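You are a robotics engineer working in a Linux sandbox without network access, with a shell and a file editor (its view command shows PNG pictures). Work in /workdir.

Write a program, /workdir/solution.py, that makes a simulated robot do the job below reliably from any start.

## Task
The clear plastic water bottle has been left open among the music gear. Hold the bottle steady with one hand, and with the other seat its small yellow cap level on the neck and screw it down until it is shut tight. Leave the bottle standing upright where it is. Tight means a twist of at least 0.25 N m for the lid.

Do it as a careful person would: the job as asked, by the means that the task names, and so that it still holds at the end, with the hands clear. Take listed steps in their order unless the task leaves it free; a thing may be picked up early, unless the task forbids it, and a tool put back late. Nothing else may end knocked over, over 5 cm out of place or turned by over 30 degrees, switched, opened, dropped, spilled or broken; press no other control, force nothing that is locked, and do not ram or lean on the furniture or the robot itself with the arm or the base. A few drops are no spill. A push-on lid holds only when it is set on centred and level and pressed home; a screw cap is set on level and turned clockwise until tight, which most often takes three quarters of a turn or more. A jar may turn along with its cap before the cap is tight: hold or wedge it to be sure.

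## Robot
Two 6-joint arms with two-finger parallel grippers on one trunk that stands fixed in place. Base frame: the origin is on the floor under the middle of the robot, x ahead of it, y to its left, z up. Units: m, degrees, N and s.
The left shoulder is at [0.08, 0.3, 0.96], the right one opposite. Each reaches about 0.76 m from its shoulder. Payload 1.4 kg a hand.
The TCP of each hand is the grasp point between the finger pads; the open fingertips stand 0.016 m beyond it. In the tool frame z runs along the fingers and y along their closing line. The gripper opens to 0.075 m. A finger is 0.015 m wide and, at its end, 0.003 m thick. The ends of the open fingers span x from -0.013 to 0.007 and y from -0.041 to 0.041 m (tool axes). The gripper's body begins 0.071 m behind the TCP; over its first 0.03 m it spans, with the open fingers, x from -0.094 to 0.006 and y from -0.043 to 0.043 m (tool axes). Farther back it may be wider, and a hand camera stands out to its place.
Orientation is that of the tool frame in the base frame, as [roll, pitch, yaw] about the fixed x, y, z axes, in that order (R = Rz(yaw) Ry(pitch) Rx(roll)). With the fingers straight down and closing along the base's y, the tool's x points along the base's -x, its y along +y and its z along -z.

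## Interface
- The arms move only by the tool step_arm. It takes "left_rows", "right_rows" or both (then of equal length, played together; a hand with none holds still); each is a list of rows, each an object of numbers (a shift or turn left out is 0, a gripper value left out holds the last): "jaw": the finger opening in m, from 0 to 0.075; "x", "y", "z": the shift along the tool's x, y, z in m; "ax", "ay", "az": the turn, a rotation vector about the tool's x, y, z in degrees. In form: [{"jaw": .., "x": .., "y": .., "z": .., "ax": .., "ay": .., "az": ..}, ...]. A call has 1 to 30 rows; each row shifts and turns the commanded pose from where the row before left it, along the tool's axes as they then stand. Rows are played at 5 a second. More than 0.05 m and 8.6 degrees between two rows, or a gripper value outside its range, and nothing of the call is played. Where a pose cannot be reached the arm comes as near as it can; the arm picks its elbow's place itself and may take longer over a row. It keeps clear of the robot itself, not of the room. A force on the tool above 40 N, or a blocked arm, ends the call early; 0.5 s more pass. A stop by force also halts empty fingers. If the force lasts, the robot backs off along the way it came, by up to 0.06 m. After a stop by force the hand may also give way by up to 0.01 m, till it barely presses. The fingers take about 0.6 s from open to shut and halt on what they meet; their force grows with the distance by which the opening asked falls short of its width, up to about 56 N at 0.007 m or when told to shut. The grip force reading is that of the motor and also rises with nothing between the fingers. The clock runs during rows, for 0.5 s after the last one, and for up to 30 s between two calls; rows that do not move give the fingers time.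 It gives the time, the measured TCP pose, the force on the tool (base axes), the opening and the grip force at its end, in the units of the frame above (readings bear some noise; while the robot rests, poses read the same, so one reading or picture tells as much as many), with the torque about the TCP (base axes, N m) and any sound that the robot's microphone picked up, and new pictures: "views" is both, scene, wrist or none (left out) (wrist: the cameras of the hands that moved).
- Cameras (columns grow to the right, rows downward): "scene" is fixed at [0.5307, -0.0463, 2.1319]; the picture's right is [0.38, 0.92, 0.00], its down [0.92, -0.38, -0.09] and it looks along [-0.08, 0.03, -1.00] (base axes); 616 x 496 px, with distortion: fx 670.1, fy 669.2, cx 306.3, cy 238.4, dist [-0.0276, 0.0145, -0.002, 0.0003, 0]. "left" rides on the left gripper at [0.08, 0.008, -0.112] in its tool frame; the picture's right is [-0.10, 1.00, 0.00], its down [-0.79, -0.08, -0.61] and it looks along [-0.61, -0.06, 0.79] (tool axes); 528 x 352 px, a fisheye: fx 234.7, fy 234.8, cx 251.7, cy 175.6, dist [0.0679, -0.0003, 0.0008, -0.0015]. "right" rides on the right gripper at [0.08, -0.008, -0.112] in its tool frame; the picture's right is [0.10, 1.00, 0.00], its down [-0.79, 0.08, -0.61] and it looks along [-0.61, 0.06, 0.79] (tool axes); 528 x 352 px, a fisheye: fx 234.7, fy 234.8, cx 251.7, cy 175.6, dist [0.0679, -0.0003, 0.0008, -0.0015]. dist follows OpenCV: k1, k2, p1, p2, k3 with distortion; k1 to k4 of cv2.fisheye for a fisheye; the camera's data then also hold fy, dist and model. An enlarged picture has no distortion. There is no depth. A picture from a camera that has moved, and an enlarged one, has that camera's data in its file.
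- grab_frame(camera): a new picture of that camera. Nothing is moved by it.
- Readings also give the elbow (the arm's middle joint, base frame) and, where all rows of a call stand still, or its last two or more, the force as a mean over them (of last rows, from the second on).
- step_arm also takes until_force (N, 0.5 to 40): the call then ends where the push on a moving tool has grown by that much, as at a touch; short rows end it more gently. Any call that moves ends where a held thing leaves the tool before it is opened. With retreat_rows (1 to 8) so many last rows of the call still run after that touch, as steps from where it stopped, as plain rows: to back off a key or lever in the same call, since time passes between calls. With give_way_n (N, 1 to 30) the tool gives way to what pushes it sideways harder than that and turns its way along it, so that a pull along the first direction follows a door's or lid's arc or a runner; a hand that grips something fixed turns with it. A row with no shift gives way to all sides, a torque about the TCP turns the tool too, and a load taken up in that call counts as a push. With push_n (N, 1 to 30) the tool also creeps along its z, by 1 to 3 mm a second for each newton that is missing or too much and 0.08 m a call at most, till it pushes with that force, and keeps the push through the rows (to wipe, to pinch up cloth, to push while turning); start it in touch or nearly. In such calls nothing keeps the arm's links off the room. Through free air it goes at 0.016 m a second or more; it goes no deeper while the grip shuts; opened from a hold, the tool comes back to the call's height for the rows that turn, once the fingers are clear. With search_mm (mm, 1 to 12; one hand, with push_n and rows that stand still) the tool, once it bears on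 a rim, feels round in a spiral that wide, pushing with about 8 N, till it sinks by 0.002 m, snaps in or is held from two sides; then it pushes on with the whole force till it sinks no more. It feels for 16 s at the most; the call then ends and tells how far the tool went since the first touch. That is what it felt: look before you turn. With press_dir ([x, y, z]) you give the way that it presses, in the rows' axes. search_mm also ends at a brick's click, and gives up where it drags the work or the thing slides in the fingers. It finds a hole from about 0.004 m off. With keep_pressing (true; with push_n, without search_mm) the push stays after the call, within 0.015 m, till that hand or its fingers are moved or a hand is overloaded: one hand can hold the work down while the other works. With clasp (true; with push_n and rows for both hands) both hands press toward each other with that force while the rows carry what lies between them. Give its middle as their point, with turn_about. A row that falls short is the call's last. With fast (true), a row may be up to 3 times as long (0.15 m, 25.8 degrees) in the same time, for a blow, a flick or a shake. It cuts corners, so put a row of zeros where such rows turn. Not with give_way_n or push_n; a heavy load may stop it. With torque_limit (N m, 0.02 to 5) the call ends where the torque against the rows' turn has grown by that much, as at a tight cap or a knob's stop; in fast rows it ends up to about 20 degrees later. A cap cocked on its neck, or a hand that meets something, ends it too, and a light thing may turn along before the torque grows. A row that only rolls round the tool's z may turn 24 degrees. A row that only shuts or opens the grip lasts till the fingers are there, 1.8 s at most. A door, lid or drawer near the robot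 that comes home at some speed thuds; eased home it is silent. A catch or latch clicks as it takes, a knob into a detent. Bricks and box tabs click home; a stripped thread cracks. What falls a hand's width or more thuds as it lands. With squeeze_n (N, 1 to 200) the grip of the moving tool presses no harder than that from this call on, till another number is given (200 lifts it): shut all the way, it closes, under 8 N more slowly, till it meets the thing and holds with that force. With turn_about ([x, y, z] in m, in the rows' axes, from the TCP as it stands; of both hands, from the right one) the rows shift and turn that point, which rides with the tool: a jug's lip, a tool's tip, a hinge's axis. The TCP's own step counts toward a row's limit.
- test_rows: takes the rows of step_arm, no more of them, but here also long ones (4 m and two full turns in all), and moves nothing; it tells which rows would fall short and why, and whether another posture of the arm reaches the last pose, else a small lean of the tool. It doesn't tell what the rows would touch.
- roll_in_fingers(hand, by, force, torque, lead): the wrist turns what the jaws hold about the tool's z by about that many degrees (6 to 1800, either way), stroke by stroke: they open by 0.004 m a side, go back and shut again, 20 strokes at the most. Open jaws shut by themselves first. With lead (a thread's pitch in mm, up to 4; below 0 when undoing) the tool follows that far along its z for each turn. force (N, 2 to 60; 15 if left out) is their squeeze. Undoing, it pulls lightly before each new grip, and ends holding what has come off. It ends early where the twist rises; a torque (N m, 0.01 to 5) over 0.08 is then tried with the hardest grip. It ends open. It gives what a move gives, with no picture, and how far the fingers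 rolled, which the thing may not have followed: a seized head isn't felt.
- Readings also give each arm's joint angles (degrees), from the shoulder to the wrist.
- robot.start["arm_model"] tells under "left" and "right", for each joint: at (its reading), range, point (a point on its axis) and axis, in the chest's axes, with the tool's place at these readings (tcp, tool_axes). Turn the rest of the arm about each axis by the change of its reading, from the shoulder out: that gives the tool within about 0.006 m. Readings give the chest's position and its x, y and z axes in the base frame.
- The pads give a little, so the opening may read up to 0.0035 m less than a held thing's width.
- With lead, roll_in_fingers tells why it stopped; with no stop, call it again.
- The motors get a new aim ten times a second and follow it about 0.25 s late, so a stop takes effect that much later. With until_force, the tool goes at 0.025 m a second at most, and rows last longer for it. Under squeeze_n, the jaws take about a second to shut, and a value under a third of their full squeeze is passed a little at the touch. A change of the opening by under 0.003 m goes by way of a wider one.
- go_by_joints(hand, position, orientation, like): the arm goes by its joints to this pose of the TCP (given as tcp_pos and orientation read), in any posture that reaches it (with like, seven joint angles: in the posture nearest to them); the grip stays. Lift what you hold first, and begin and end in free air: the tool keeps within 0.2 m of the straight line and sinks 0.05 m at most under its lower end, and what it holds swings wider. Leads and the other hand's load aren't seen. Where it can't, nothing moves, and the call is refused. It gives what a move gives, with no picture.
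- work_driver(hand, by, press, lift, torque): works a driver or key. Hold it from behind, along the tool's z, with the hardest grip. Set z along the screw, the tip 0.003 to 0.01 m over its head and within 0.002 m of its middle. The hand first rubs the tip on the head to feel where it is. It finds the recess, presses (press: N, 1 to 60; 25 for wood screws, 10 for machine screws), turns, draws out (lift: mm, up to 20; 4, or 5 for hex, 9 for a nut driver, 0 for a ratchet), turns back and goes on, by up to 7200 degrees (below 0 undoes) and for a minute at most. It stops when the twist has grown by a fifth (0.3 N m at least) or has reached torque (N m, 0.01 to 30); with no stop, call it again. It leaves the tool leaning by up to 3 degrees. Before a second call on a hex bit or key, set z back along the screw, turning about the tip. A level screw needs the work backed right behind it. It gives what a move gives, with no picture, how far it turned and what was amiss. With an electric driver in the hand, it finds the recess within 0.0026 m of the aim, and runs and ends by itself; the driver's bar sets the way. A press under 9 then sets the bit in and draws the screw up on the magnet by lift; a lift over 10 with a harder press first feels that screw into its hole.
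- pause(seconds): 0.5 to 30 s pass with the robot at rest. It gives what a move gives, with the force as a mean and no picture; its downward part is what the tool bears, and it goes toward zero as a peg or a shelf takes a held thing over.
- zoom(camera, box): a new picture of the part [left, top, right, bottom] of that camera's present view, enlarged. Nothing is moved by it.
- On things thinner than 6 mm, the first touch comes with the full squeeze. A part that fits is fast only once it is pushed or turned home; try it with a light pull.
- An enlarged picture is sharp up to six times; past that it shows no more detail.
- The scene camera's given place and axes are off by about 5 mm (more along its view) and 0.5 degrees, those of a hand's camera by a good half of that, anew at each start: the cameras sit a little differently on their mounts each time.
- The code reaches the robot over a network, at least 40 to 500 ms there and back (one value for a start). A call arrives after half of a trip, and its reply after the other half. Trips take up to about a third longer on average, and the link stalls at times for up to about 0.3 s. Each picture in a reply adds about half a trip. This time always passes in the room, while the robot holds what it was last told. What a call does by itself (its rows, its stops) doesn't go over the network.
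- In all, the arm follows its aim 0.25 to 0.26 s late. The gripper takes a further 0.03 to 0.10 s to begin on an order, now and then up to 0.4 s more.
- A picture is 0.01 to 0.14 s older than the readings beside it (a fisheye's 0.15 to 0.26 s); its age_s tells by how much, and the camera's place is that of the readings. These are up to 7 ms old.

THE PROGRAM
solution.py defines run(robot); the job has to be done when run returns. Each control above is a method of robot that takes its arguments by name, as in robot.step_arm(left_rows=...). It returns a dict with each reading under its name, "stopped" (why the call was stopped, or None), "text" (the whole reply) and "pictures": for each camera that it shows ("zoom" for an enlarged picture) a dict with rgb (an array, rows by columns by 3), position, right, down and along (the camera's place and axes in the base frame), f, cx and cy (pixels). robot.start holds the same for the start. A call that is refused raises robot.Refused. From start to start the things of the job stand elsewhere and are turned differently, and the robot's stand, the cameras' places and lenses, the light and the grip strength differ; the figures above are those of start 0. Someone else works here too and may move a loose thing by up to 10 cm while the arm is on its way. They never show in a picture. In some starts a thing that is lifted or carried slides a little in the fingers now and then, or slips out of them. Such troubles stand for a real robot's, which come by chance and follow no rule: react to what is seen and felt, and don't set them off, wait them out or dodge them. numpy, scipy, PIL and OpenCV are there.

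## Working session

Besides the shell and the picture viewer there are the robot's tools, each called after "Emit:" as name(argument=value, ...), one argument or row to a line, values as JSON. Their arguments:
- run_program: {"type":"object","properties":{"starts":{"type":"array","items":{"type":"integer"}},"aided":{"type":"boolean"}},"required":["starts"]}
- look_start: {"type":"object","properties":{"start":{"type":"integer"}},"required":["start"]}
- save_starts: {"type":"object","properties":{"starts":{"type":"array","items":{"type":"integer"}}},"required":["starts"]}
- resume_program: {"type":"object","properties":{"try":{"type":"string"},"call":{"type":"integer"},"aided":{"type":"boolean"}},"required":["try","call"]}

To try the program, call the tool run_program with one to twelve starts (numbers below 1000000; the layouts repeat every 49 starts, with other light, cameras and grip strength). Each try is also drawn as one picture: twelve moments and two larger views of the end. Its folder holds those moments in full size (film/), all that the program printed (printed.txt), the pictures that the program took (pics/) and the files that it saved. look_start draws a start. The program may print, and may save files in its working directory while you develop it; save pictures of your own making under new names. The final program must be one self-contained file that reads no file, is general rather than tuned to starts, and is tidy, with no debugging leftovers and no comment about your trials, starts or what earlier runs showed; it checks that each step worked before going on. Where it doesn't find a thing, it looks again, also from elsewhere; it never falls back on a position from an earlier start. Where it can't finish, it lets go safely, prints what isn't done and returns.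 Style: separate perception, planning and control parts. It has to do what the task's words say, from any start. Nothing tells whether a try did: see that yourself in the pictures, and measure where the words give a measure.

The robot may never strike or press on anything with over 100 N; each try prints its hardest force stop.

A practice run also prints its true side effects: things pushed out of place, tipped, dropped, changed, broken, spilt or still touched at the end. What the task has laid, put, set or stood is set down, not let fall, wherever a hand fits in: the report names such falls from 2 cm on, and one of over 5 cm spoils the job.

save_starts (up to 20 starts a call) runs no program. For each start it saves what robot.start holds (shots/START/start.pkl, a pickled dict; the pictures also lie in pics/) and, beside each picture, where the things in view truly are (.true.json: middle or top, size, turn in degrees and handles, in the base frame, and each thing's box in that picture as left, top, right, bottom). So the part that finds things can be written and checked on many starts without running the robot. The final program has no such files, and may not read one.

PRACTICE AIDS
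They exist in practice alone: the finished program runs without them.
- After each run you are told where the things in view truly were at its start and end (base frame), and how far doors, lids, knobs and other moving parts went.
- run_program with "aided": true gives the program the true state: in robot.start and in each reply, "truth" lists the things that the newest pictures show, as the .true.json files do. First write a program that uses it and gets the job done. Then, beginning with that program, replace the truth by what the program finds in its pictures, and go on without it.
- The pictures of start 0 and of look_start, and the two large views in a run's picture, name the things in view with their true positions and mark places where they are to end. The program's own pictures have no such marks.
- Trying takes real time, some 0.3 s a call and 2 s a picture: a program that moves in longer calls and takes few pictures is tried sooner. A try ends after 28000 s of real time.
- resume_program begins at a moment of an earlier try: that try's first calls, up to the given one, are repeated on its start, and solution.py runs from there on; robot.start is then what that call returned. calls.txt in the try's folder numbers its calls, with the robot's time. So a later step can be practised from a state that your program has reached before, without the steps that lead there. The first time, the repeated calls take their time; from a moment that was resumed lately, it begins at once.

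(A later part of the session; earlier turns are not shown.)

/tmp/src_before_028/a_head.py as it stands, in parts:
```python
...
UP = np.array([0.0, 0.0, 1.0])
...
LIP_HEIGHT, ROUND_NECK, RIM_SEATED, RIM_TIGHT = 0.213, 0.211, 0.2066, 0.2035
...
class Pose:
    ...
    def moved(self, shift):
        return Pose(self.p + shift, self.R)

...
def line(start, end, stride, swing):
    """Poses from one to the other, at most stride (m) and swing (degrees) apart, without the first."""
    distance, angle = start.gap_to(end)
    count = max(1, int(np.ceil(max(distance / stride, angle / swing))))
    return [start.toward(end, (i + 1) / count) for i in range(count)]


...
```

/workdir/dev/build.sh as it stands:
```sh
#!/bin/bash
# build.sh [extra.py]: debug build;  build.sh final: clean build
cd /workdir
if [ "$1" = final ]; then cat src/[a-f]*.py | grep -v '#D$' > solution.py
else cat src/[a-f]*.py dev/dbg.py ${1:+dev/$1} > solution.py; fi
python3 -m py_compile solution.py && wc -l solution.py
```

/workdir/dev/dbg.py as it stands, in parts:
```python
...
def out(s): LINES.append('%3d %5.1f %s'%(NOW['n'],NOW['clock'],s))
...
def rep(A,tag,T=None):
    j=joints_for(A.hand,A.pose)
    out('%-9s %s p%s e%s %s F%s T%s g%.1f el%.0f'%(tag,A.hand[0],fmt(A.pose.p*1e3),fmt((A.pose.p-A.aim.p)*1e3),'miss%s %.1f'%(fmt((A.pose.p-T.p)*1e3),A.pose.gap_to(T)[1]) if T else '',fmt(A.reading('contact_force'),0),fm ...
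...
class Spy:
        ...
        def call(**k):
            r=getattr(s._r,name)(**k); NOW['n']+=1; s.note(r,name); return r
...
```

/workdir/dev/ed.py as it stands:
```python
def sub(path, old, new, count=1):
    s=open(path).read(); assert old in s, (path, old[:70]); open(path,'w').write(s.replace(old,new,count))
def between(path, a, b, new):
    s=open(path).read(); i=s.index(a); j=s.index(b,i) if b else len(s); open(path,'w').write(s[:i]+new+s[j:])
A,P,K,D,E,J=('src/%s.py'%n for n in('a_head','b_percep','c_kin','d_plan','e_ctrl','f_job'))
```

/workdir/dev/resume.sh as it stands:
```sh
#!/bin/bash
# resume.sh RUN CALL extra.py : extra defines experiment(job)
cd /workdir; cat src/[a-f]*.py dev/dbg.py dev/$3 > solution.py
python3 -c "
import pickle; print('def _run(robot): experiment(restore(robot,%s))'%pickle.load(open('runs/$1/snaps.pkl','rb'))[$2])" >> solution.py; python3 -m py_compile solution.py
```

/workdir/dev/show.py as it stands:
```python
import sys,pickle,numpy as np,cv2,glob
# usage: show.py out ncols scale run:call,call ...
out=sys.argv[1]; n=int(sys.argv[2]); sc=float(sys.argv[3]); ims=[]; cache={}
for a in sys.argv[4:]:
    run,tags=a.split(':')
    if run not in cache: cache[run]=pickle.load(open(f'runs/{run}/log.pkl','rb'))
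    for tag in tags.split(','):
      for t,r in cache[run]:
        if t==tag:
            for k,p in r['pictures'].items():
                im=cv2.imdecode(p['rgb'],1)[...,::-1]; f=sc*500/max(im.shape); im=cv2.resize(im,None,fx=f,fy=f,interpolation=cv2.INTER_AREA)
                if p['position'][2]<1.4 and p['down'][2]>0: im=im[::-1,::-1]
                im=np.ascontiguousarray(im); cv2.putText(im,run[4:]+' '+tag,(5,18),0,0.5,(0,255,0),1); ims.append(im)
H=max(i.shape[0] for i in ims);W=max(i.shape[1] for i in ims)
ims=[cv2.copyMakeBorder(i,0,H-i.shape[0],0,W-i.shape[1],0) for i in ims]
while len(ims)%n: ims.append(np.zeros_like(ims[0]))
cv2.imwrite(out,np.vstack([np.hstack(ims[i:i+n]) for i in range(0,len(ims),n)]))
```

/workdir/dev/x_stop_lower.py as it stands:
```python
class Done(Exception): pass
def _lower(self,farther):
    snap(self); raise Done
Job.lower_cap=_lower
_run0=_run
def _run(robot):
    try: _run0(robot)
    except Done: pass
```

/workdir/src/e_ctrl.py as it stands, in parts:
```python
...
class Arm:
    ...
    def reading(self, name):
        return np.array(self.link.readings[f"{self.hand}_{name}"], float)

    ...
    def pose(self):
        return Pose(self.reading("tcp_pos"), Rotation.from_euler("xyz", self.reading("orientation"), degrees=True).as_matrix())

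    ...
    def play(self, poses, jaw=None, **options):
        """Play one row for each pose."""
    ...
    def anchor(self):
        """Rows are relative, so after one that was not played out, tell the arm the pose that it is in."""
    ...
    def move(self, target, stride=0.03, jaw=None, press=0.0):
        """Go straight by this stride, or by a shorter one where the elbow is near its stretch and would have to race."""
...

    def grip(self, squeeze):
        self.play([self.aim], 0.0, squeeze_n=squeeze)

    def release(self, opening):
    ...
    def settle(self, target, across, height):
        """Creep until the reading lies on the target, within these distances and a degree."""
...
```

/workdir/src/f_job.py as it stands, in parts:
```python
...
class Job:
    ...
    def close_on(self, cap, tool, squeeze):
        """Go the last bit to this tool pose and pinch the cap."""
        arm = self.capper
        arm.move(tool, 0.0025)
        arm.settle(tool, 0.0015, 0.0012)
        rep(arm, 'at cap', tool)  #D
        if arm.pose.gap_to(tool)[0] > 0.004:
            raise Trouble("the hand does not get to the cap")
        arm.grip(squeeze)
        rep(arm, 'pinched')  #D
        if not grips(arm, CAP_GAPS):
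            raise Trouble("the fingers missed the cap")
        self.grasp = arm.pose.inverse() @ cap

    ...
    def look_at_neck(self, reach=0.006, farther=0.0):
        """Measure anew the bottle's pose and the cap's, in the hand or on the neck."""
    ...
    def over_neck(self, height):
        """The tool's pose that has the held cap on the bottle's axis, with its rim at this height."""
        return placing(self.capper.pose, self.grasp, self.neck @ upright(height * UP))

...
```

Emit:
run_program(
  starts=[1000,33],
  aided=true,
)

```text
start 1000: the program ran to its end; ended at 268 s after 259 calls; force stops 0; side effects: none; picture: runs/029_start1000/film.png
truly, at the start (base frame, m): water bottle middle [0.582, -0.117, 0.856], turned 126.0 degrees; tape record key middle [0.479, 0.306, 0.793], slid to -0.0 (shut 0.0, open 0.002); tape play key middle [0.501, 0.284, 0.793], slid to -0.0 (shut 0.0, open 0.002); tape rewind key middle [0.524, 0.261, 0.793], slid to -0.0 (shut 0.0, open 0.002); cassette middle [0.389, 0.403, 0.756], turned -37.0 degrees; tape stop key middle [0.547, 0.238, 0.793], slid to -0.0 (shut 0.0, open 0.002); tape recorder lid middle [0.57, 0.33, 0.807], turned to -0.0 degrees (shut 0.0, open 100.0); cassette middle [0.456, 0.47, 0.756], turned -46.0 degrees; tape recorder middle [0.587, 0.346, 0.778], turned -45.0 degrees; sponge middle [0.265, 0.506, 0.766]; cassette middle [0.523, 0.537, 0.756], turned -55.0 degrees; rechargeable battery middle [0.304, 0.575, 0.757], turned -5.0 degrees; marker pen middle [0.696, 0.265, 0.759], turned 40.0 degrees; velvet record brush middle [0.665, 0.127, 0.763], turned -35.0 degrees; rechargeable battery middle [0.324, 0.621, 0.757], turned -35.0 degrees; lid middle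 [0.651, -0.085, 0.756], turned -45.0 degrees
truly, at the end (base frame, m): water bottle middle [0.584, -0.124, 0.856], turned 114.0 degrees; tape record key middle [0.479, 0.306, 0.793], slid to -0.0 (shut 0.0, open 0.002); tape play key middle [0.501, 0.284, 0.793], slid to -0.0 (shut 0.0, open 0.002); tape rewind key middle [0.524, 0.261, 0.793], slid to -0.0 (shut 0.0, open 0.002); tape stop key middle [0.547, 0.238, 0.793], slid to -0.0 (shut 0.0, open 0.002); tape recorder lid middle [0.57, 0.33, 0.807], turned to -0.0 degrees (shut 0.0, open 100.0); cassette middle [0.389, 0.403, 0.756], turned -37.0 degrees; tape recorder middle [0.587, 0.346, 0.778], turned -45.0 degrees; cassette middle [0.456, 0.47, 0.756], turned -46.0 degrees; sponge middle [0.265, 0.506, 0.766]; velvet record brush middle [0.665, 0.127, 0.763], turned -35.0 degrees
truly, parts that move: tape record key slides from 0 (shut) to 2 (open) mm: -0 at the start, -0 to -0 on the way, -0 at the end; tape play key slides from 0 (shut) to 2 (open) mm: -0 at the start, -0 to -0 on the way, -0 at the end; tape rewind key slides from 0 (shut) to 2 (open) mm: -0 at the start, -0 to -0 on the way, -0 at the end; tape stop key slides from 0 (shut) to 2 (open) mm: -0 at the start, -0 to -0 on the way, -0 at the end; tape recorder lid turns from 0 (shut) to 100 (open) degrees: -0 at the start, -0 to -0 on the way, -0 at the end; speed switch slides from 0 (shut) to 30 (open) mm: 0 at the start, 0 to 0 on the way, 0 at the end; platter turns from 0 (shut) to 360 (open) degrees: -0 at the start, -0 to -0 on the way, -0 at the end; record player volume knob turns from -140 (shut) to 140 (open) degrees: -140 at the start, -140 to -140 on the way, -140 at the end
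Setback: the fingers missed the cap.
Setback: no hand can get at the cap.
Setback: the cap lies too far for this pinch of the left hand.
Setback: no hand can get at the cap.
Setback: the cap lies too far for this pinch of the left hand.
Setback: no hand can get at the cap.
Setback: the hand does not get to the cap.
Setback: the cap lies too far for this pinch of the left hand.
Not done: the cap is not screwed on tight.
The bottle stands free.
calls 259 clock 267.9

start 33: the program ran to its end; ended at 194 s after 166 calls; force stops 0; side effects: water is still touched; water/cap is still touched; picture: runs/029_start33/film.png
truly, at the start (base frame, m): water bottle middle [0.581, 0.018, 0.856], turned -87.0 degrees; tape play key middle [0.501, 0.425, 0.793], slid to -0.0 (shut 0.0, open 0.002); tape rewind key middle [0.524, 0.402, 0.793], slid to -0.0 (shut 0.0, open 0.002); tape record key middle [0.479, 0.448, 0.793], slid to -0.0 (shut 0.0, open 0.002); tape stop key middle [0.547, 0.38, 0.793], slid to -0.0 (shut 0.0, open 0.002); tape recorder lid middle [0.57, 0.471, 0.807], turned to -0.0 degrees (shut 0.0, open 100.0); cassette middle [0.389, 0.544, 0.756], turned -37.0 degrees; tape recorder middle [0.587, 0.488, 0.778], turned -45.0 degrees; velvet record brush middle [0.665, 0.269, 0.763], turned -35.0 degrees; cassette middle [0.456, 0.612, 0.756], turned -46.0 degrees; marker pen middle [0.696, 0.407, 0.759], turned 40.0 degrees; lid middle [0.651, 0.057, 0.756], turned -45.0 degrees; top desk drawers desk drawer middle [0.46, 0.29, 0.504], slid to 0.0 (shut 0.0, open 0.385); sponge middle [0.265, 0.647, 0.766]; cassette middle [0.523, 0.679, 0.756], turned -55.0 degrees; rechargeable battery middle [0.304, 0.716, 0.757], turned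 -5.0 degrees
truly, at the end (base frame, m): water bottle middle [0.58, 0.018, 0.856], turned -87.0 degrees; lid middle [0.579, 0.018, 0.972], turned -39.0 degrees; velvet record brush middle [0.665, 0.269, 0.763], turned -35.0 degrees; speed switch middle [0.853, 0.083, 0.806], slid to 0.0 (shut 0.0, open 0.03); record player start key middle [0.923, 0.025, 0.802], slid to -0.0 (shut 0.0, open 0.002); tape stop key middle [0.547, 0.38, 0.793], slid to -0.0 (shut 0.0, open 0.002); record player volume knob middle [0.949, -0.001, 0.808], turned to -140.0 degrees (shut -140.0, open 140.0); platter middle [0.904, 0.197, 0.807], turned to -0.0 degrees (shut 0.0, open 360.0); record player middle [0.926, 0.163, 0.804], turned -45.0 degrees; tape rewind key middle [0.524, 0.402, 0.793], slid to -0.0 (shut 0.0, open 0.002); marker pen middle [0.696, 0.407, 0.759], turned 40.0 degrees; tape play key middle [0.501, 0.425, 0.793], slid to -0.0 (shut 0.0, open 0.002); tape record key middle [0.479, 0.448, 0.793], slid to -0.0 (shut 0.0, open 0.002)
truly, parts that move: tape play key slides from 0 (shut) to 2 (open) mm: -0 at the start, -0 to -0 on the way, -0 at the end; tape rewind key slides from 0 (shut) to 2 (open) mm: -0 at the start, -0 to -0 on the way, -0 at the end; tape record key slides from 0 (shut) to 2 (open) mm: -0 at the start, -0 to -0 on the way, -0 at the end; tape stop key slides from 0 (shut) to 2 (open) mm: -0 at the start, -0 to -0 on the way, -0 at the end; tape recorder lid turns from 0 (shut) to 100 (open) degrees: -0 at the start, -0 to -0 on the way, -0 at the end; top desk drawers desk drawer slides from 0 (shut) to 385 (open) mm: 0 at the start, 0 to 0 on the way, 0 at the end; platter turns from 0 (shut) to 360 (open) degrees: -0 at the start,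 -0 to -0 on the way, -0 at the end; speed switch slides from 0 (shut) to 30 (open) mm: 0 at the start, 0 to 0 on the way, 0 at the end
Setback: the cap lies too far for this pinch of the left hand.
calls 166 clock 193.6
```

```bash
cd /workdir && grep -v ' rest \| sight ' runs/029_start1000/trace.txt | cut -c1-150 | head -44; echo; grep -v ' rest \| sight ' runs/029_start33/trace.txt | cut -c1-150 | head -46
```

```text
  4   5.3 calibrated left 0.992 [0.9 -0.6 -2.8]
  9  13.5 calibrated right 0.985 [1.4 -1.6 1.4]
 12  16.3 survey cap [647.4 -85.6 750.0] | w[582 -117 856] y126 t0 l[651 -85 756] y-45 t0
 15  16.3 survey bottle [579.2 -117.3 750.0] | w[582 -117 856] y126 t0 l[651 -85 756] y-45 t0
 15  16.3 plan -0.013 Pinch(right az-35 l54 b0)
 23  22.1 shift 0.001 Pinch(left az-43 l54 b-12) [669.4 -3.5 750.0]
 28  31.2 low       l p[643.7 -36.5 823.5] e[0.4 1.4 7.2]  F[-8 4 1] T[-0.03 -0.05 -0.04] g44.0 el33
 31  32.8 fit cap_outline 0.840 [652.7 -95.0 763.2] [5.4 -9.4 5.2] [-4.7 2.1]
 31  32.8 replan 0.009 Pinch(left az-47 l54 b-12) slack 0.006
 34  37.3 fit cap_outline 0.854 [656.2 -96.9 764.3] [3.5 -1.9 1.1] [-3.2 -0.0]
 34  37.3 replan 0.004 Pinch(left az-41 l54 b-12) slack 0.002
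 38  41.8 fit cap_side_outline 0.770 [654.4 -96.8 764.8] [-1.8 0.2 0.5] [-3.5 0.2]
 38  41.8 replan 0.004 Pinch(left az-41 l54 b-12) slack 0.003
 41  44.8 fit cap_side_outline 0.725 [653.8 -96.3 765.7] [-0.6 0.5 1.0] [-2.0 -2.5]
 41  44.8 replan 0.004 Pinch(left az-41 l54 b-12) slack 0.004
 42  47.3 at cap    l p[643.9 -86.1 784.4] e[-2.2 2.1 -9.5] miss[-0.8 -0.8 -0.6] 0.3 F[10 -5 -2] T[0.03 0.08 0.01] g44.0 el18
 43  49.9 TRUTH lid [0.651, -0.085, 0.756] -> [0.641, -0.097, 0.756] tilt 0
 43  49.9 pinched   l p[645.6 -87.1 792.2] e[-0.5 1.1 -1.7]  F[-6 3 1] T[-0.06 -0.07 -0.06] g0.2 el20
 43  49.9 PRINT Setback: the fingers missed the cap.
 56  67.0 survey cap [638.0 -98.4 750.0] | w[582 -117 856] y126 t0 l[641 -97 756] y-48 t0
 59  67.0 survey bottle [579.1 -117.3 750.0] | w[582 -117 856] y126 t0 l[641 -97 756] y-48 t0
 59  67.0 plan -0.016 Pinch(right az59 l54 b0)
 67  72.7 shift -0.013 Pinch(left az-45 l54 b-12) None
 67  72.7 PRINT Setback: no hand can get at the cap.
 73  77.9 survey cap [637.9 -98.4 750.0] | w[582 -117 856] y126 t0 l[641 -97 756] y-48 t0
 76  77.9 survey bottle [579.1 -117.3 750.0] | w[582 -117 856] y126 t0 l[641 -97 756] y-48 t0
 76  77.9 plan -0.016 Pinch(right az59 l54 b0)
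 84  83.5 shift -0.012 Pinch(left az-47 l54 b-12) [637.9 -13.4 750.0]
 89  92.6 low       l p[634.4 -47.5 820.1] e[-2.1 2.7 4.4]  F[-8 4 2] T[-0.01 -0.02 -0.05] g44.4 el31
 92  94.2 fit cap_outline 0.774 [643.6 -108.8 763.4] [5.7 -10.4 5.4] [-5.1 2.6]
 92  94.2 replan -0.003 Pinch(left az-53 l54 b-12) slack 0.000
 95  99.3 fit cap_outline 0.856 [650.2 -112.2 765.2] [6.5 -3.4 1.8] [-3.5 0.1]
 95  99.3 replan -1.000 Pinch(left az-47 l54 b-12) slack -0.050
 95  99.3 PRINT Setback: the cap lies too far for this pinch of the left hand.
104 111.5 survey cap [637.9 -98.4 750.0] | w[582 -117 856] y126 t0 l[641 -97 756] y-48 t0
107 111.5 survey bottle [579.2 -117.3 750.0] | w[582 -117 856] y126 t0 l[641 -97 756] y-48 t0
107 111.5 plan -0.016 Pinch(right az59 l54 b0)
115 117.0 shift -0.014 Pinch(left az-35 l54 b-12) None
115 117.0 PRINT Setback: no hand can get at the cap.
121 122.1 survey cap [637.9 -98.2 750.0] | w[582 -117 856] y126 t0 l[641 -97 756] y-48 t0
124 122.1 survey bottle [579.1 -117.3 750.0] | w[582 -117 856] y126 t0 l[641 -97 756] y-48 t0
124 122.1 plan -0.016 Pinch(right az59 l54 b0)
133 128.9 shift -0.011 Pinch(left az-47 l54 b-12) [637.9 -13.2 750.0]
138 138.1 low       l p[638.6 -48.7 821.6] e[1.9 1.5 5.7]  F[-11 5 1] T[-0.04 -0.06 -0.07] g44.4 el28

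  4   5.5 calibrated left 0.992 [-2.1 -3.0 3.2]
  9  14.0 calibrated right 0.989 [-1.7 -1.4 0.0]
 16  20.1 survey cap [653.9 57.8 750.0] | w[581 18 856] y-87 t0 l[651 57 756] y-45 t0
 19  20.1 survey bottle [584.7 18.0 750.0] | w[581 18 856] y-87 t0 l[651 57 756] y-45 t0
 19  20.1 plan 0.008 Pinch(left az-70 l54 b0)
 26  25.6 shift 0.010 Pinch(left az-72 l54 b0) [653.9 92.8 750.0]
 31  35.3 low       l p[645.4 90.3 821.3] e[0.1 2.8 8.0]  F[-5 1 2] T[-0.02 0.04 -0.06] g44.2 el27
 34  37.1 fit cap_outline 0.849 [652.8 53.8 746.1] [-1.1 -4.0 -11.9] [3.2 -0.7]
 34  37.1 replan 0.007 Pinch(left az-68 l54 b0) slack 0.002
 38  43.0 fit cap_outline 0.806 [660.3 53.1 746.4] [7.5 -0.7 0.3] [3.1 -0.5]
 38  43.0 replan 0.005 Pinch(left az-64 l54 b0) slack 0.005
 38  43.0 PRINT Setback: the cap lies too far for this pinch of the left hand.
 60  65.0 survey cap [663.9 42.8 750.0] | w[580 18 856] y-87 t0 l[651 57 756] y-45 t0
 64  65.0 survey bottle [585.1 18.1 750.0] | w[580 18 856] y-87 t0 l[651 57 756] y-45 t0
 64  65.0 plan -0.005 Pinch(left az-58 l54 b0)
 71  69.3 shift 0.004 Pinch(left az-48 l54 b-12) [663.9 102.8 750.0]
 76  80.0 low       l p[663.2 93.7 820.1] e[-1.6 2.6 4.0]  F[-14 3 2] T[-0.02 0.02 -0.07] g44.2 el37
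 79  81.8 fit cap_outline 0.824 [652.5 55.6 744.1] [-11.4 12.8 -13.9] [3.3 -0.7]
 79  81.8 replan 0.013 Pinch(left az-52 l54 b-12) slack 0.017
 82  85.7 fit cap_outline 0.891 [654.2 55.6 744.6] [1.7 0.0 0.5] [3.5 -1.2]
 82  85.7 replan 0.013 Pinch(left az-52 l54 b-12) slack 0.014
 85  89.3 fit cap_side_outline 0.707 [655.0 56.6 743.9] [0.8 1.0 -0.6] [3.3 -1.9]
 85  89.3 replan 0.013 Pinch(left az-52 l54 b-12) slack 0.013
 88  92.7 fit cap_side_outline 0.715 [656.0 58.9 744.4] [1.0 2.3 0.5] [3.1 -0.6]
 88  92.7 replan 0.013 Pinch(left az-52 l54 b-12) slack 0.013
 90  96.2 at cap    l p[651.1 71.0 764.7] e[1.9 -2.6 8.8] miss[-0.4 0.3 0.0] 0.3 F[-0 -0 2] T[0.05 0.00 0.03] g44.2 el28
 91  98.0 pinched   l p[651.3 71.1 763.8] e[2.1 -2.5 7.9]  F[1 -0 1] T[0.07 0.07 0.05] g30.7 el29
 93 102.0 TRUTH lid [0.65, 0.056, 0.766] -> [0.652, 0.116, 0.764] tilt 10
 94 103.6 set down  l p[652.6 131.1 763.5] e[4.0 -1.7 14.8] miss[1.3 0.0 -0.3] 0.7 F[-8 0 4] T[0.11 0.00 0.08] g30.7 el35
102 114.2 survey cap [660.0 118.3 750.0] | w[580 18 856] y-87 t0 l[655 116 756] y-41 t0
106 114.2 survey bottle [584.5 18.2 750.0] | w[580 18 856] y-87 t0 l[655 116 756] y-41 t0
106 114.2 plan 0.030 Pinch(left az-17 l54 b0)
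111 125.0 low       l p[655.7 129.6 818.5] e[-2.8 -2.4 4.0]  F[-4 0 2] T[0.00 0.08 0.03] g44.8 el66
114 126.7 fit cap_outline 0.858 [657.9 121.1 739.0] [-2.1 2.8 -19.0] [2.1 -0.3]
114 126.7 replan 0.034 Pinch(left az-17 l54 b0) slack 0.078
117 130.3 fit cap_outline 0.861 [658.5 117.9 739.0] [0.6 -3.3 0.1] [3.3 -0.8]
117 130.3 replan 0.034 Pinch(left az-17 l54 b0) slack 0.072
120 133.9 fit cap_side_outline 0.741 [659.4 117.9 739.5] [0.8 0.0 0.5] [3.8 -0.9]
120 133.9 replan 0.034 Pinch(left az-17 l54 b0) slack 0.071
123 137.2 fit cap_side_outline 0.565 [661.0 119.7 740.8] [1.7 1.8 1.3] [3.5 -1.0]
123 137.2 replan 0.034 Pinch(left az-17 l54 b0) slack 0.070
127 142.7 at cap    l p[654.2 122.3 757.7] e[-3.4 -0.3 -9.6] miss[-0.1 0.5 -1.0] 0.1 F[2 -1 -2] T[0.04 0.01 0.02] g44.8 el62
128 145.0 pinched   l p[653.5 121.9 757.4] e[-4.1 -0.7 -9.9]  F[2 -1 0] T[0.01 -0.01 0.05] g30.4 el62
129 146.3 TRUTH lid [0.654, 0.115, 0.757] -> [0.653, 0.116, 0.771] tilt 0
130 148.0 TRUTH lid [0.653, 0.116, 0.771] -> [0.651, 0.116, 0.803] tilt 1
131 149.4 TRUTH lid [0.651, 0.116, 0.803] -> [0.657, 0.12, 0.817] tilt 4
```

```bash
cd /workdir && python3 - <<'EOF'
import sys; sys.path.insert(0,'dev')
from ed import *
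sub(E,'''    def grip(self, squeeze):
        self.play([self.aim], 0.0, squeeze_n=squeeze)
''','''    def grip(self, squeeze, press=0.0):
        """Shut the fingers, with the command brought back to the reading so that a nudge does not set the joints sliding."""
        self.play(line(self.aim, self.pose.moved(-press * UP), 0.005, 2.0))
        self.play([self.aim], 0.0, squeeze_n=squeeze)
''')
sub(J,'        arm.grip(squeeze)\n','        arm.grip(squeeze, 0.003)\n')
EOF
dev/build.sh x_stop_lower.py
```

```text
1525 solution.py
```

Emit:
run_program(
  starts=[1000,24],
  aided=true,
)

```text
start 1000: the program ran to its end; ended at 327 s after 310 calls; force stops 0; side effects: none; picture: runs/030_start1000/film.png
truly, at the start (base frame, m): water bottle middle [0.582, -0.117, 0.856], turned 126.0 degrees; tape record key middle [0.479, 0.306, 0.793], slid to -0.0 (shut 0.0, open 0.002); tape play key middle [0.501, 0.284, 0.793], slid to -0.0 (shut 0.0, open 0.002); tape rewind key middle [0.524, 0.261, 0.793], slid to -0.0 (shut 0.0, open 0.002); cassette middle [0.389, 0.403, 0.756], turned -37.0 degrees; tape stop key middle [0.547, 0.238, 0.793], slid to -0.0 (shut 0.0, open 0.002); tape recorder lid middle [0.57, 0.33, 0.807], turned to -0.0 degrees (shut 0.0, open 100.0); cassette middle [0.456, 0.47, 0.756], turned -46.0 degrees; tape recorder middle [0.587, 0.346, 0.778], turned -45.0 degrees; sponge middle [0.265, 0.506, 0.766]; cassette middle [0.523, 0.537, 0.756], turned -55.0 degrees; rechargeable battery middle [0.304, 0.575, 0.757], turned -5.0 degrees; marker pen middle [0.696, 0.265, 0.759], turned 40.0 degrees; velvet record brush middle [0.665, 0.127, 0.763], turned -35.0 degrees; rechargeable battery middle [0.324,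 0.621, 0.757], turned -35.0 degrees; lid middle [0.651, -0.085, 0.756], turned -45.0 degrees
truly, at the end (base frame, m): water bottle middle [0.582, -0.128, 0.856], turned 112.0 degrees; tape record key middle [0.479, 0.306, 0.793], slid to -0.0 (shut 0.0, open 0.002); tape play key middle [0.501, 0.284, 0.793], slid to -0.0 (shut 0.0, open 0.002); tape rewind key middle [0.524, 0.261, 0.793], slid to -0.0 (shut 0.0, open 0.002); tape stop key middle [0.547, 0.238, 0.793], slid to -0.0 (shut 0.0, open 0.002); tape recorder lid middle [0.57, 0.33, 0.807], turned to -0.0 degrees (shut 0.0, open 100.0); cassette middle [0.389, 0.403, 0.756], turned -37.0 degrees; tape recorder middle [0.587, 0.346, 0.778], turned -45.0 degrees; cassette middle [0.456, 0.47, 0.756], turned -46.0 degrees; sponge middle [0.265, 0.506, 0.766]; lid middle [0.631, -0.11, 0.756], turned -43.0 degrees; velvet record brush middle [0.665, 0.127, 0.763], turned -35.0 degrees
truly, parts that move: tape record key slides from 0 (shut) to 2 (open) mm: -0 at the start, -0 to -0 on the way, -0 at the end; tape play key slides from 0 (shut) to 2 (open) mm: -0 at the start, -0 to -0 on the way, -0 at the end; tape rewind key slides from 0 (shut) to 2 (open) mm: -0 at the start, -0 to -0 on the way, -0 at the end; tape stop key slides from 0 (shut) to 2 (open) mm: -0 at the start, -0 to -0 on the way, -0 at the end; tape recorder lid turns from 0 (shut) to 100 (open) degrees: -0 at the start, -0 to -0 on the way, -0 at the end; speed switch slides from 0 (shut) to 30 (open) mm: 0 at the start, 0 to 0 on the way, 0 at the end; platter turns from 0 (shut) to 360 (open) degrees: -0 at the start, -0 to -0 on the way, -0 at the end; record player volume knob turns from -140 (shut) to 140 (open) degrees: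 -140 at the start, -140 to -140 on the way, -140 at the end
Setback: the fingers missed the cap.
Setback: the cap lies too far for this pinch of the left hand.
Setback: no hand can get at the cap.
Setback: the hand does not get to the cap.
Setback: the fingers missed the cap.
Setback: the cap lies too far for this pinch of the left hand.
Setback: the cap lies too far for this pinch of the left hand.
Setback: no hand can get at the cap.
Not done: the cap is not screwed on tight.
The bottle stands free.
calls 310 clock 326.6

start 24: the program ran to its end; ended at 145 s after 115 calls; force stops 0; side effects: water is still touched; water/cap is still touched; picture: runs/030_start24/film.png
truly, at the start (base frame, m): water bottle middle [0.59, -0.136, 0.856], turned -29.0 degrees; tape record key middle [0.479, 0.306, 0.793], slid to -0.0 (shut 0.0, open 0.002); tape play key middle [0.501, 0.284, 0.793], slid to -0.0 (shut 0.0, open 0.002); tape rewind key middle [0.524, 0.261, 0.793], slid to -0.0 (shut 0.0, open 0.002); cassette middle [0.389, 0.403, 0.756], turned -37.0 degrees; tape stop key middle [0.547, 0.238, 0.793], slid to -0.0 (shut 0.0, open 0.002); tape recorder lid middle [0.57, 0.33, 0.807], turned to -0.0 degrees (shut 0.0, open 100.0); cassette middle [0.456, 0.47, 0.756], turned -46.0 degrees; tape recorder middle [0.587, 0.346, 0.778], turned -45.0 degrees; sponge middle [0.265, 0.506, 0.766]; cassette middle [0.523, 0.537, 0.756], turned -55.0 degrees; rechargeable battery middle [0.304, 0.575, 0.757], turned -5.0 degrees; marker pen middle [0.696, 0.265, 0.759], turned 40.0 degrees; velvet record brush middle [0.665, 0.127, 0.763], turned -35.0 degrees; rechargeable battery middle [0.324, 0.621, 0.757], turned -35.0 degrees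; lid middle [0.651, -0.085, 0.756], turned -45.0 degrees
truly, at the end (base frame, m): water bottle middle [0.59, -0.136, 0.856], turned -29.0 degrees; lid middle [0.59, -0.135, 0.971], turned 32.0 degrees; speed switch middle [0.853, -0.059, 0.806], slid to 0.0 (shut 0.0, open 0.03); velvet record brush middle [0.665, 0.127, 0.763], turned -35.0 degrees; record player start key middle [0.923, -0.117, 0.802], slid to -0.0 (shut 0.0, open 0.002); record player volume knob middle [0.949, -0.143, 0.808], turned to -140.0 degrees (shut -140.0, open 140.0); platter middle [0.904, 0.055, 0.807], turned to -0.0 degrees (shut 0.0, open 360.0); record player middle [0.926, 0.021, 0.804], turned -45.0 degrees; tape stop key middle [0.547, 0.238, 0.793], slid to -0.0 (shut 0.0, open 0.002); tape rewind key middle [0.524, 0.261, 0.793], slid to -0.0 (shut 0.0, open 0.002); marker pen middle [0.696, 0.265, 0.759], turned 40.0 degrees; tape play key middle [0.501, 0.284, 0.793], slid to -0.0 (shut 0.0, open 0.002); tonearm middle [1.025, -0.036, 0.848], turned to 13.9 degrees (shut 14.0, open -2.0)
truly, parts that move: tape record key slides from 0 (shut) to 2 (open) mm: -0 at the start, -0 to -0 on the way, -0 at the end; tape play key slides from 0 (shut) to 2 (open) mm: -0 at the start, -0 to -0 on the way, -0 at the end; tape rewind key slides from 0 (shut) to 2 (open) mm: -0 at the start, -0 to -0 on the way, -0 at the end; tape stop key slides from 0 (shut) to 2 (open) mm: -0 at the start, -0 to -0 on the way, -0 at the end; tape recorder lid turns from 0 (shut) to 100 (open) degrees: -0 at the start, -0 to -0 on the way, -0 at the end; speed switch slides from 0 (shut) to 30 (open) mm: 0 at the start, 0 to 0 on the way, 0 at the end; platter turns from 0 (shut) to 360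 (open) degrees: -0 at the start, -0 to -0 on the way, -0 at the end; record player volume knob turns from -140 (shut) to 140 (open) degrees: -140 at the start, -140 to -140 on the way, -140 at the end
calls 115 clock 144.4
```

```bash
cd /workdir && grep -v ' rest \| sight ' runs/030_start1000/trace.txt | cut -c1-150 | sed -n 7,20p; grep -v ' rest \| sight \| fit ' runs/030_start24/trace.txt | cut -c1-150 | sed -n '7,14p;30,60p'; n=$(grep 'fit cap_side' runs/030_start1000/trace.txt | head -2 | awk '{printf "%s,",$1}'); echo $n; python3 dev/show.py dev/m1.png 3 1 030_start1000:34,${n%,}
```

```text
 28  30.2 low       l p[643.6 -35.8 822.8] e[0.4 2.0 6.5]  F[-9 5 2] T[0.00 -0.04 -0.07] g44.0 el33
 31  31.7 fit cap_outline 0.896 [653.3 -96.1 763.5] [6.0 -10.6 5.5] [-3.1 -0.1]
 31  31.7 replan 0.005 Pinch(left az-43 l54 b-12) slack 0.002
 35  38.0 fit cap_outline 0.880 [660.5 -99.6 765.5] [7.2 -3.5 2.0] [-3.0 0.1]
 35  38.0 replan 0.001 Pinch(left az-37 l54 b-12) slack 0.000
 39  42.6 fit cap_side_outline 0.748 [655.5 -97.2 765.2] [-5.0 2.5 -0.3] [-3.8 0.4]
 39  42.6 replan 0.002 Pinch(left az-39 l54 b-12) slack 0.004
 42  46.0 fit cap_side_outline 0.708 [655.3 -93.0 765.4] [-0.3 4.1 0.2] [-3.8 0.6]
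 42  46.0 replan 0.002 Pinch(left az-39 l54 b-12) slack 0.006
 43  48.6 at cap    l p[647.1 -82.8 784.5] e[-2.1 -1.0 -9.2] miss[1.2 -0.6 -0.1] 0.3 F[8 -5 -2] T[0.01 0.04 0.02] g44.0 el20
 45  52.5 TRUTH lid [0.651, -0.085, 0.756] -> [0.643, -0.096, 0.757] tilt 0
 45  52.5 pinched   l p[652.4 -88.0 790.5] e[5.3 -5.2 9.0]  F[10 -6 -1] T[0.01 0.07 -0.01] g0.3 el19
 45  52.5 PRINT Setback: the fingers missed the cap.
 58  70.6 survey cap [639.6 -96.9 750.0] | w[582 -117 856] y125 t0 l[643 -96 756] y-42 t0
 27  29.9 low       l p[629.0 -49.2 821.0] e[0.1 1.2 4.5]  F[-7 4 2] T[-0.01 0.02 -0.07] g44.0 el42
 30  31.5 replan 0.013 Pinch(left az-36 l54 b-12) slack 0.010
 34  37.4 replan 0.013 Pinch(left az-36 l54 b-12) slack 0.005
 37  40.8 replan 0.013 Pinch(left az-36 l54 b-12) slack 0.006
 40  44.1 replan 0.013 Pinch(left az-36 l54 b-12) slack 0.007
 44  49.5 at cap    l p[647.7 -88.4 786.4] e[-0.1 -1.0 -3.4] miss[0.9 -0.4 0.6] 0.3 F[2 -2 0] T[0.01 -0.01 0.11] g44.0 el22
 46  52.2 pinched   l p[648.0 -90.6 788.8] e[0.3 -2.2 5.4]  F[-13 8 3] T[-0.07 -0.07 -0.06] g30.4 el22
 48  56.0 TRUTH lid [0.649, -0.083, 0.76] -> [0.678, -0.035, 0.769] tilt 0
 93 118.2 run-up    l p[565.4 -97.9 870.0] e[-1.3 2.2 2.8] miss[-0.0 -0.3 0.4] 0.2 F[-3 4 2] T[0.03 0.08 -0.07] g75.2 el77
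 96 122.6 run-up    l p[559.6 -104.2 865.3] e[2.0 -0.9 9.8] miss[-0.4 -1.0 0.5] 0.4 F[1 0 2] T[0.00 0.05 -0.03] g75.2 el77
100 127.7 at bottle l p[582.7 -142.5 868.1] e[1.2 1.7 7.3] miss[0.8 -0.1 1.2] 0.2 F[-5 4 2] T[-0.01 -0.07 -0.05] g75.2 el62
102 130.2 holding   l p[583.4 -141.2 868.6] e[0.7 1.3 0.5]  F[-1 0 -1] T[-0.02 -0.08 0.00] g61.2 el62
102 130.2 stroke 70.000 az 70 lean 54 slack 25
107 135.5 neck [-13.6 -14.0 256.9] [-2.1 -1.3] h [12.2 -1.8 8.5] | w[590 -136 856] y-29 t0 l[578 -149 1013] y34 t2
107 135.5 stroke 65.000 az 69 lean 55 slack 23
108 139.4 line up   r p[594.1 -131.6 992.9] e[-2.0 -1.9 4.3] miss[1.4 -0.0 1.1] 0.5 F[-2 -2 -1] T[0.06 0.01 0.05] g30.8 el34
111 140.6 neck [2.7 -1.0 227.1] [0.1 0.0] h [12.0 -1.6 8.5] | w[590 -136 856] y-29 t0 l[593 -136 983] y32 t1
112 143.3 line up   r p[591.0 -130.3 981.8] e[-0.4 -1.0 -7.6] miss[-0.5 0.4 -1.3] 0.2 F[5 -1 1] T[-0.01 0.04 0.03] g30.8 el39
115 144.4 neck [-0.0 0.2 215.6] [0.4 -0.2] h [12.0 -1.6 8.5] | w[590 -136 856] y-29 t0 l[590 -135 971] y32 t1
115 144.4 SNAP
39,42,
```

View /workdir/dev/m1.png

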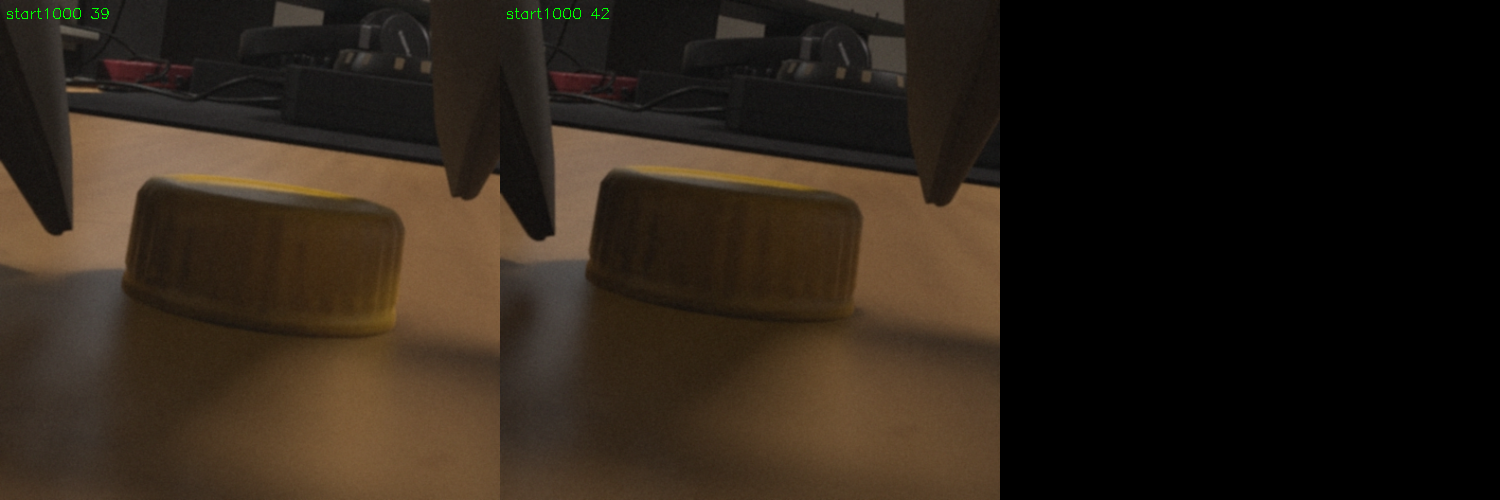

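```bash
cd /workdir && python3 - <<'EOF'
import sys; sys.path.insert(0,'dev')
from ed import *
sub('dev/dbg.py',"*js))","*js,A.reading('contact_force'),A.reading('torque')))")
EOF
cat > dev/x1.py <<'EOF'
def experiment(job):
    A=job.capper
    job.look_at_neck()
    for k,(dx,dy) in enumerate(((0,0),(.002,.001),(-.002,.002),(.0,-.003))):
        t=job.over_neck(LIP_HEIGHT+.003).moved(np.array([dx,dy,0]))
        A.move(t,.004); A.settle(t,.001,.002); job.look_at_neck()
        d=A.aim.R.T@-job.neck.axis
        r=A.link.call('step_arm',**{A.hand+'_rows':[{}]*3},push_n=8,search_mm=5,press_dir=d.tolist())
        out('REPLY '+' / '.join(l for l in r['text'].split('\n') if ':' not in l[:22])[:400])
        rep(A,'searched'); job.look_at_neck(.008)
        A.anchor(); job.look_at_neck()
        A.move(A.pose.moved((LIP_HEIGHT+.01-job.seat.p[2])*UP),.003); job.look_at_neck()
EOF
dev/resume.sh 030_start24 115 x1.py
```

```text
(no output)
```

Emit:
resume_program(
  try="030_start24",
  call=115,
  aided=true,
)

```text
start 24: the program crashed; ended at 179 s after 25 calls; force stops 0; side effects: water is still touched; water/cap is still touched; picture: runs/031_start24/film.png
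truly, at the start (base frame, m): water bottle middle [0.59, -0.136, 0.856], turned -29.0 degrees; tape record key middle [0.479, 0.306, 0.793], slid to -0.0 (shut 0.0, open 0.002); tape play key middle [0.501, 0.284, 0.793], slid to -0.0 (shut 0.0, open 0.002); tape rewind key middle [0.524, 0.261, 0.793], slid to -0.0 (shut 0.0, open 0.002); cassette middle [0.389, 0.403, 0.756], turned -37.0 degrees; tape stop key middle [0.547, 0.238, 0.793], slid to -0.0 (shut 0.0, open 0.002); tape recorder lid middle [0.57, 0.33, 0.807], turned to -0.0 degrees (shut 0.0, open 100.0); cassette middle [0.456, 0.47, 0.756], turned -46.0 degrees; tape recorder middle [0.587, 0.346, 0.778], turned -45.0 degrees; sponge middle [0.265, 0.506, 0.766]; cassette middle [0.523, 0.537, 0.756], turned -55.0 degrees; rechargeable battery middle [0.304, 0.575, 0.757], turned -5.0 degrees; marker pen middle [0.696, 0.265, 0.759], turned 40.0 degrees; velvet record brush middle [0.665, 0.127, 0.763], turned -35.0 degrees; rechargeable battery middle [0.324, 0.621, 0.757], turned -35.0 degrees; lid middle [0.651, -0.085, 0.756], turned -45.0 degrees
truly, at the end (base frame, m): water bottle middle [0.59, -0.135, 0.857], turned -29.0 degrees; lid middle [0.592, -0.134, 0.974], turned 33.0 degrees; speed switch middle [0.853, -0.059, 0.806], slid to 0.0 (shut 0.0, open 0.03); velvet record brush middle [0.665, 0.127, 0.763], turned -35.0 degrees; record player start key middle [0.923, -0.117, 0.802], slid to -0.0 (shut 0.0, open 0.002); record player volume knob middle [0.949, -0.143, 0.808], turned to -140.0 degrees (shut -140.0, open 140.0); platter middle [0.904, 0.055, 0.807], turned to -0.0 degrees (shut 0.0, open 360.0); record player middle [0.926, 0.021, 0.804], turned -45.0 degrees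; tape stop key middle [0.547, 0.238, 0.793], slid to -0.0 (shut 0.0, open 0.002); tape rewind key middle [0.524, 0.261, 0.793], slid to -0.0 (shut 0.0, open 0.002); marker pen middle [0.696, 0.265, 0.759], turned 40.0 degrees; tape play key middle [0.501, 0.284, 0.793], slid to -0.0 (shut 0.0, open 0.002); tonearm middle [1.025, -0.036, 0.848], turned to 13.9 degrees (shut 14.0, open -2.0)
truly, parts that move: tape record key slides from 0 (shut) to 2 (open) mm: -0 at the start, -0 to -0 on the way, -0 at the end; tape play key slides from 0 (shut) to 2 (open) mm: -0 at the start, -0 to -0 on the way, -0 at the end; tape rewind key slides from 0 (shut) to 2 (open) mm: -0 at the start, -0 to -0 on the way, -0 at the end; tape stop key slides from 0 (shut) to 2 (open) mm: -0 at the start, -0 to -0 on the way, -0 at the end; tape recorder lid turns from 0 (shut) to 100 (open) degrees: -0 at the start, -0 to -0 on the way, -0 at the end; speed switch slides from 0 (shut) to 30 (open) mm: 0 at the start, 0 to 0 on the way, 0 at the end; platter turns from 0 (shut) to 360 (open) degrees: -0 at the start, -0 to -0 on the way, -0 at the end; record player volume knob turns from -140 (shut) to 140 (open) degrees: -140 at the start, -140 to -140 on the way, -140 at the end
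^^^^^^^^^^^^^^^^^^^^^^^^^^^^^^^^^^^^^^^^^^^^^^^^^^^^^^^^^^^^^^^^^^^^^^^^^^^^^^^^^^^^^^^^^^^^^^^^^^^^^^^^^^^^^^^^^^^^^^^^^^^^^^^^^^^^^^^^^^^^^^^^^^^^^^^^^^^^^^^^^^^^^^^^^^^^^^^^^^^^^^^^^^^^^^^^^^^^^^^^^^^^^^^^^^^^^^^^^^^^^^^^^^^^^^^^^^^^^^^^^^^^^^^^^^^^^^^^^^^^^^^^^^^^^^^^^^^^^^^^^^^^^^^^^^^^^^^^^^^^^^^^^^^^^^^^^^^^^^^^^^^^^^^^^^^^^^^^^^^^^^^^^^^^^^^^^^^^^^^^^^^^^^^^^^^^^^^^^^^^^^^^^^^^^^^^^^^^^^^^^^^^^^^^^^^^^^^^^^^^^^^^^^^^^^^^^^^^^^^^^^^^^^^^^^^^^^^^^^^^^^^^^^^^^^^^^^^^^^^^^^^^^^^^^^^^^^^^^^^^^^^^^^^^^^^^^^^^^^^^^^^^^^^^^^^^^^^^^^^^^^^^^^^^^^^^^^^^^^^^^^^^^^^^^^^^^^^^^^^^^^^^^^^^^^^^^^^^^^^^^^^^^^^^^^^^^^^^^^^^^^^^^^^^^^^^^^^^^^^^^^^^^^^^^^^^^^^^^^^^^^^^^^^^^^^^^^^^^^^^^^^^^^^^^^^^^^^^^^^^^^^^^^^^^^^^^^^^^^^^^^^^^^^^^^^^^^^^^^^^^^^^^^^^^^^^^^^^^^^^^^^^^^^^^^^^^^^^^^^^^^^^^^^^^^^^^^^^^^^^^^^^^^^^^^^^^^^^^^^^^^^^^^^^^^^^^^^^^^^^^^^^^^^^^^^^^^^^^^^^^^^^^^^^^^^^^^^^^^^^^^^^^^^^^^^^^^^^^^^^^^^^^^^^^^^^^^^^^^^^^^^^^^^^^^^^^^^^^^^^^^^^^^^^^^^^^^^^^^^^^^^^^^^^^^^^^^^^^^^^^^^^^^^^^^^^^^^^^^^^^^^^^^^^^^^^^^^^^^^^^^^^^^^^^^^^^^^^^^^^^^^^^^^^^^^^^^^^^^^^^^^^^^^^^^^^^^^^^^^^^^^^^^^^^^^^^^^^^^^^^^^^^^^^^^^^^^^^^^^^^^^^^^^^^^^^^^^^^^^^^^^^^^^^^^^^^^^^^^^^^^^^^^^^^^^^^^^^^^^^^^^^^^^^^^^^^^^^^^^^^^^^^^^^^^^^^^^^^^^^^^^^^^^^^^^^^^^^^^^^^^^^^^^^^^^^^^^^^^^^^^^^^^^^^^^^^^^^^^^^^^^^^^^^^^^^^^^^^^^^^^^^^^^^^^^^^^^^^^^^^^^^^^^^^^^^^^^^^^^^^^^^^^^^^^^^^^^^^^^^^^^^^^^^^^^^^^^^^^^^^^^^^^^^^^^^^^^^^^^^^^^^^^^^^^^^^^^^^^^^^^^^^^^^^^^^^^^^^^^^^^^^^^^^^^^^^^^^^^^^^^^^^^^^^^^^^^^^^^^^^^^^^^^^^^^^^^^^^^^^^^^^^^^^^^^^^^^^^^^^^^^^^^^^^^^^^^^^^^^^^^^^^^^^^^^^^^^^^^^^^^^^^^^^^^^^^^^^^^^^^^^^^^^^^^^^^^^^^^^^^^^^^^^^^^^^^^^^^^^^^^^^^^^^^^^^^^^^^^^^^^^^^^^^^^^^^^^^^^^^^^^^^^^^^^^^^^^^^^^^^^^^^^^^^^^^^^^^^^^^^^^^^^^^^^^^^^^^^^^^^^^^^^^^^^^^^^^^^^^^^^^^^^^^^^^^^^^^^^^^^^^^^^^^^^^^^^^^^^^^^^^^^^^^^^^^^^^^^^^^^^^^^^^^^^^^^^^^^^^^^^^^^^^^^^^^^^^^^^^^^^^^^^^^^^^^^^^^^^^^^^^^^^^^^^^^^^^^^^^^^^^^^^^^^^^^^^^^^^^^^^^^^^^^^^^^^^^^^^^^^^^^^^^^^^^^^^^^^^^^^^^^^^^^^^^^^^^^^^^^^^^^^^^^^^^^^^^^^^^^^^^^^^^^^^^^^^^^^^^^^^^^^^^^^^^^^^^^^^^^^^^^^^^^^^^^^^^^^^^^^^^^^^^^^^^^^^^^^^^^^^^^^^^^^^^^^^^^^^^^^^^^^^^^^^^^^^^^^^^
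  File "solution.py", line 1529, in experiment
    A.move(A.pose.moved((LIP_HEIGHT+.01-job.seat.p[2])*UP),.003); job.look_at_neck()
                                                                  ~~~~~~~~~~~~~~~~^^
  File "solution.py", line 1291, in look_at_neck
    raise Trouble(f"the {'cap' if neck else 'neck'} is not where it should be")
<run_path>.Trouble: the cap is not where it should be
```

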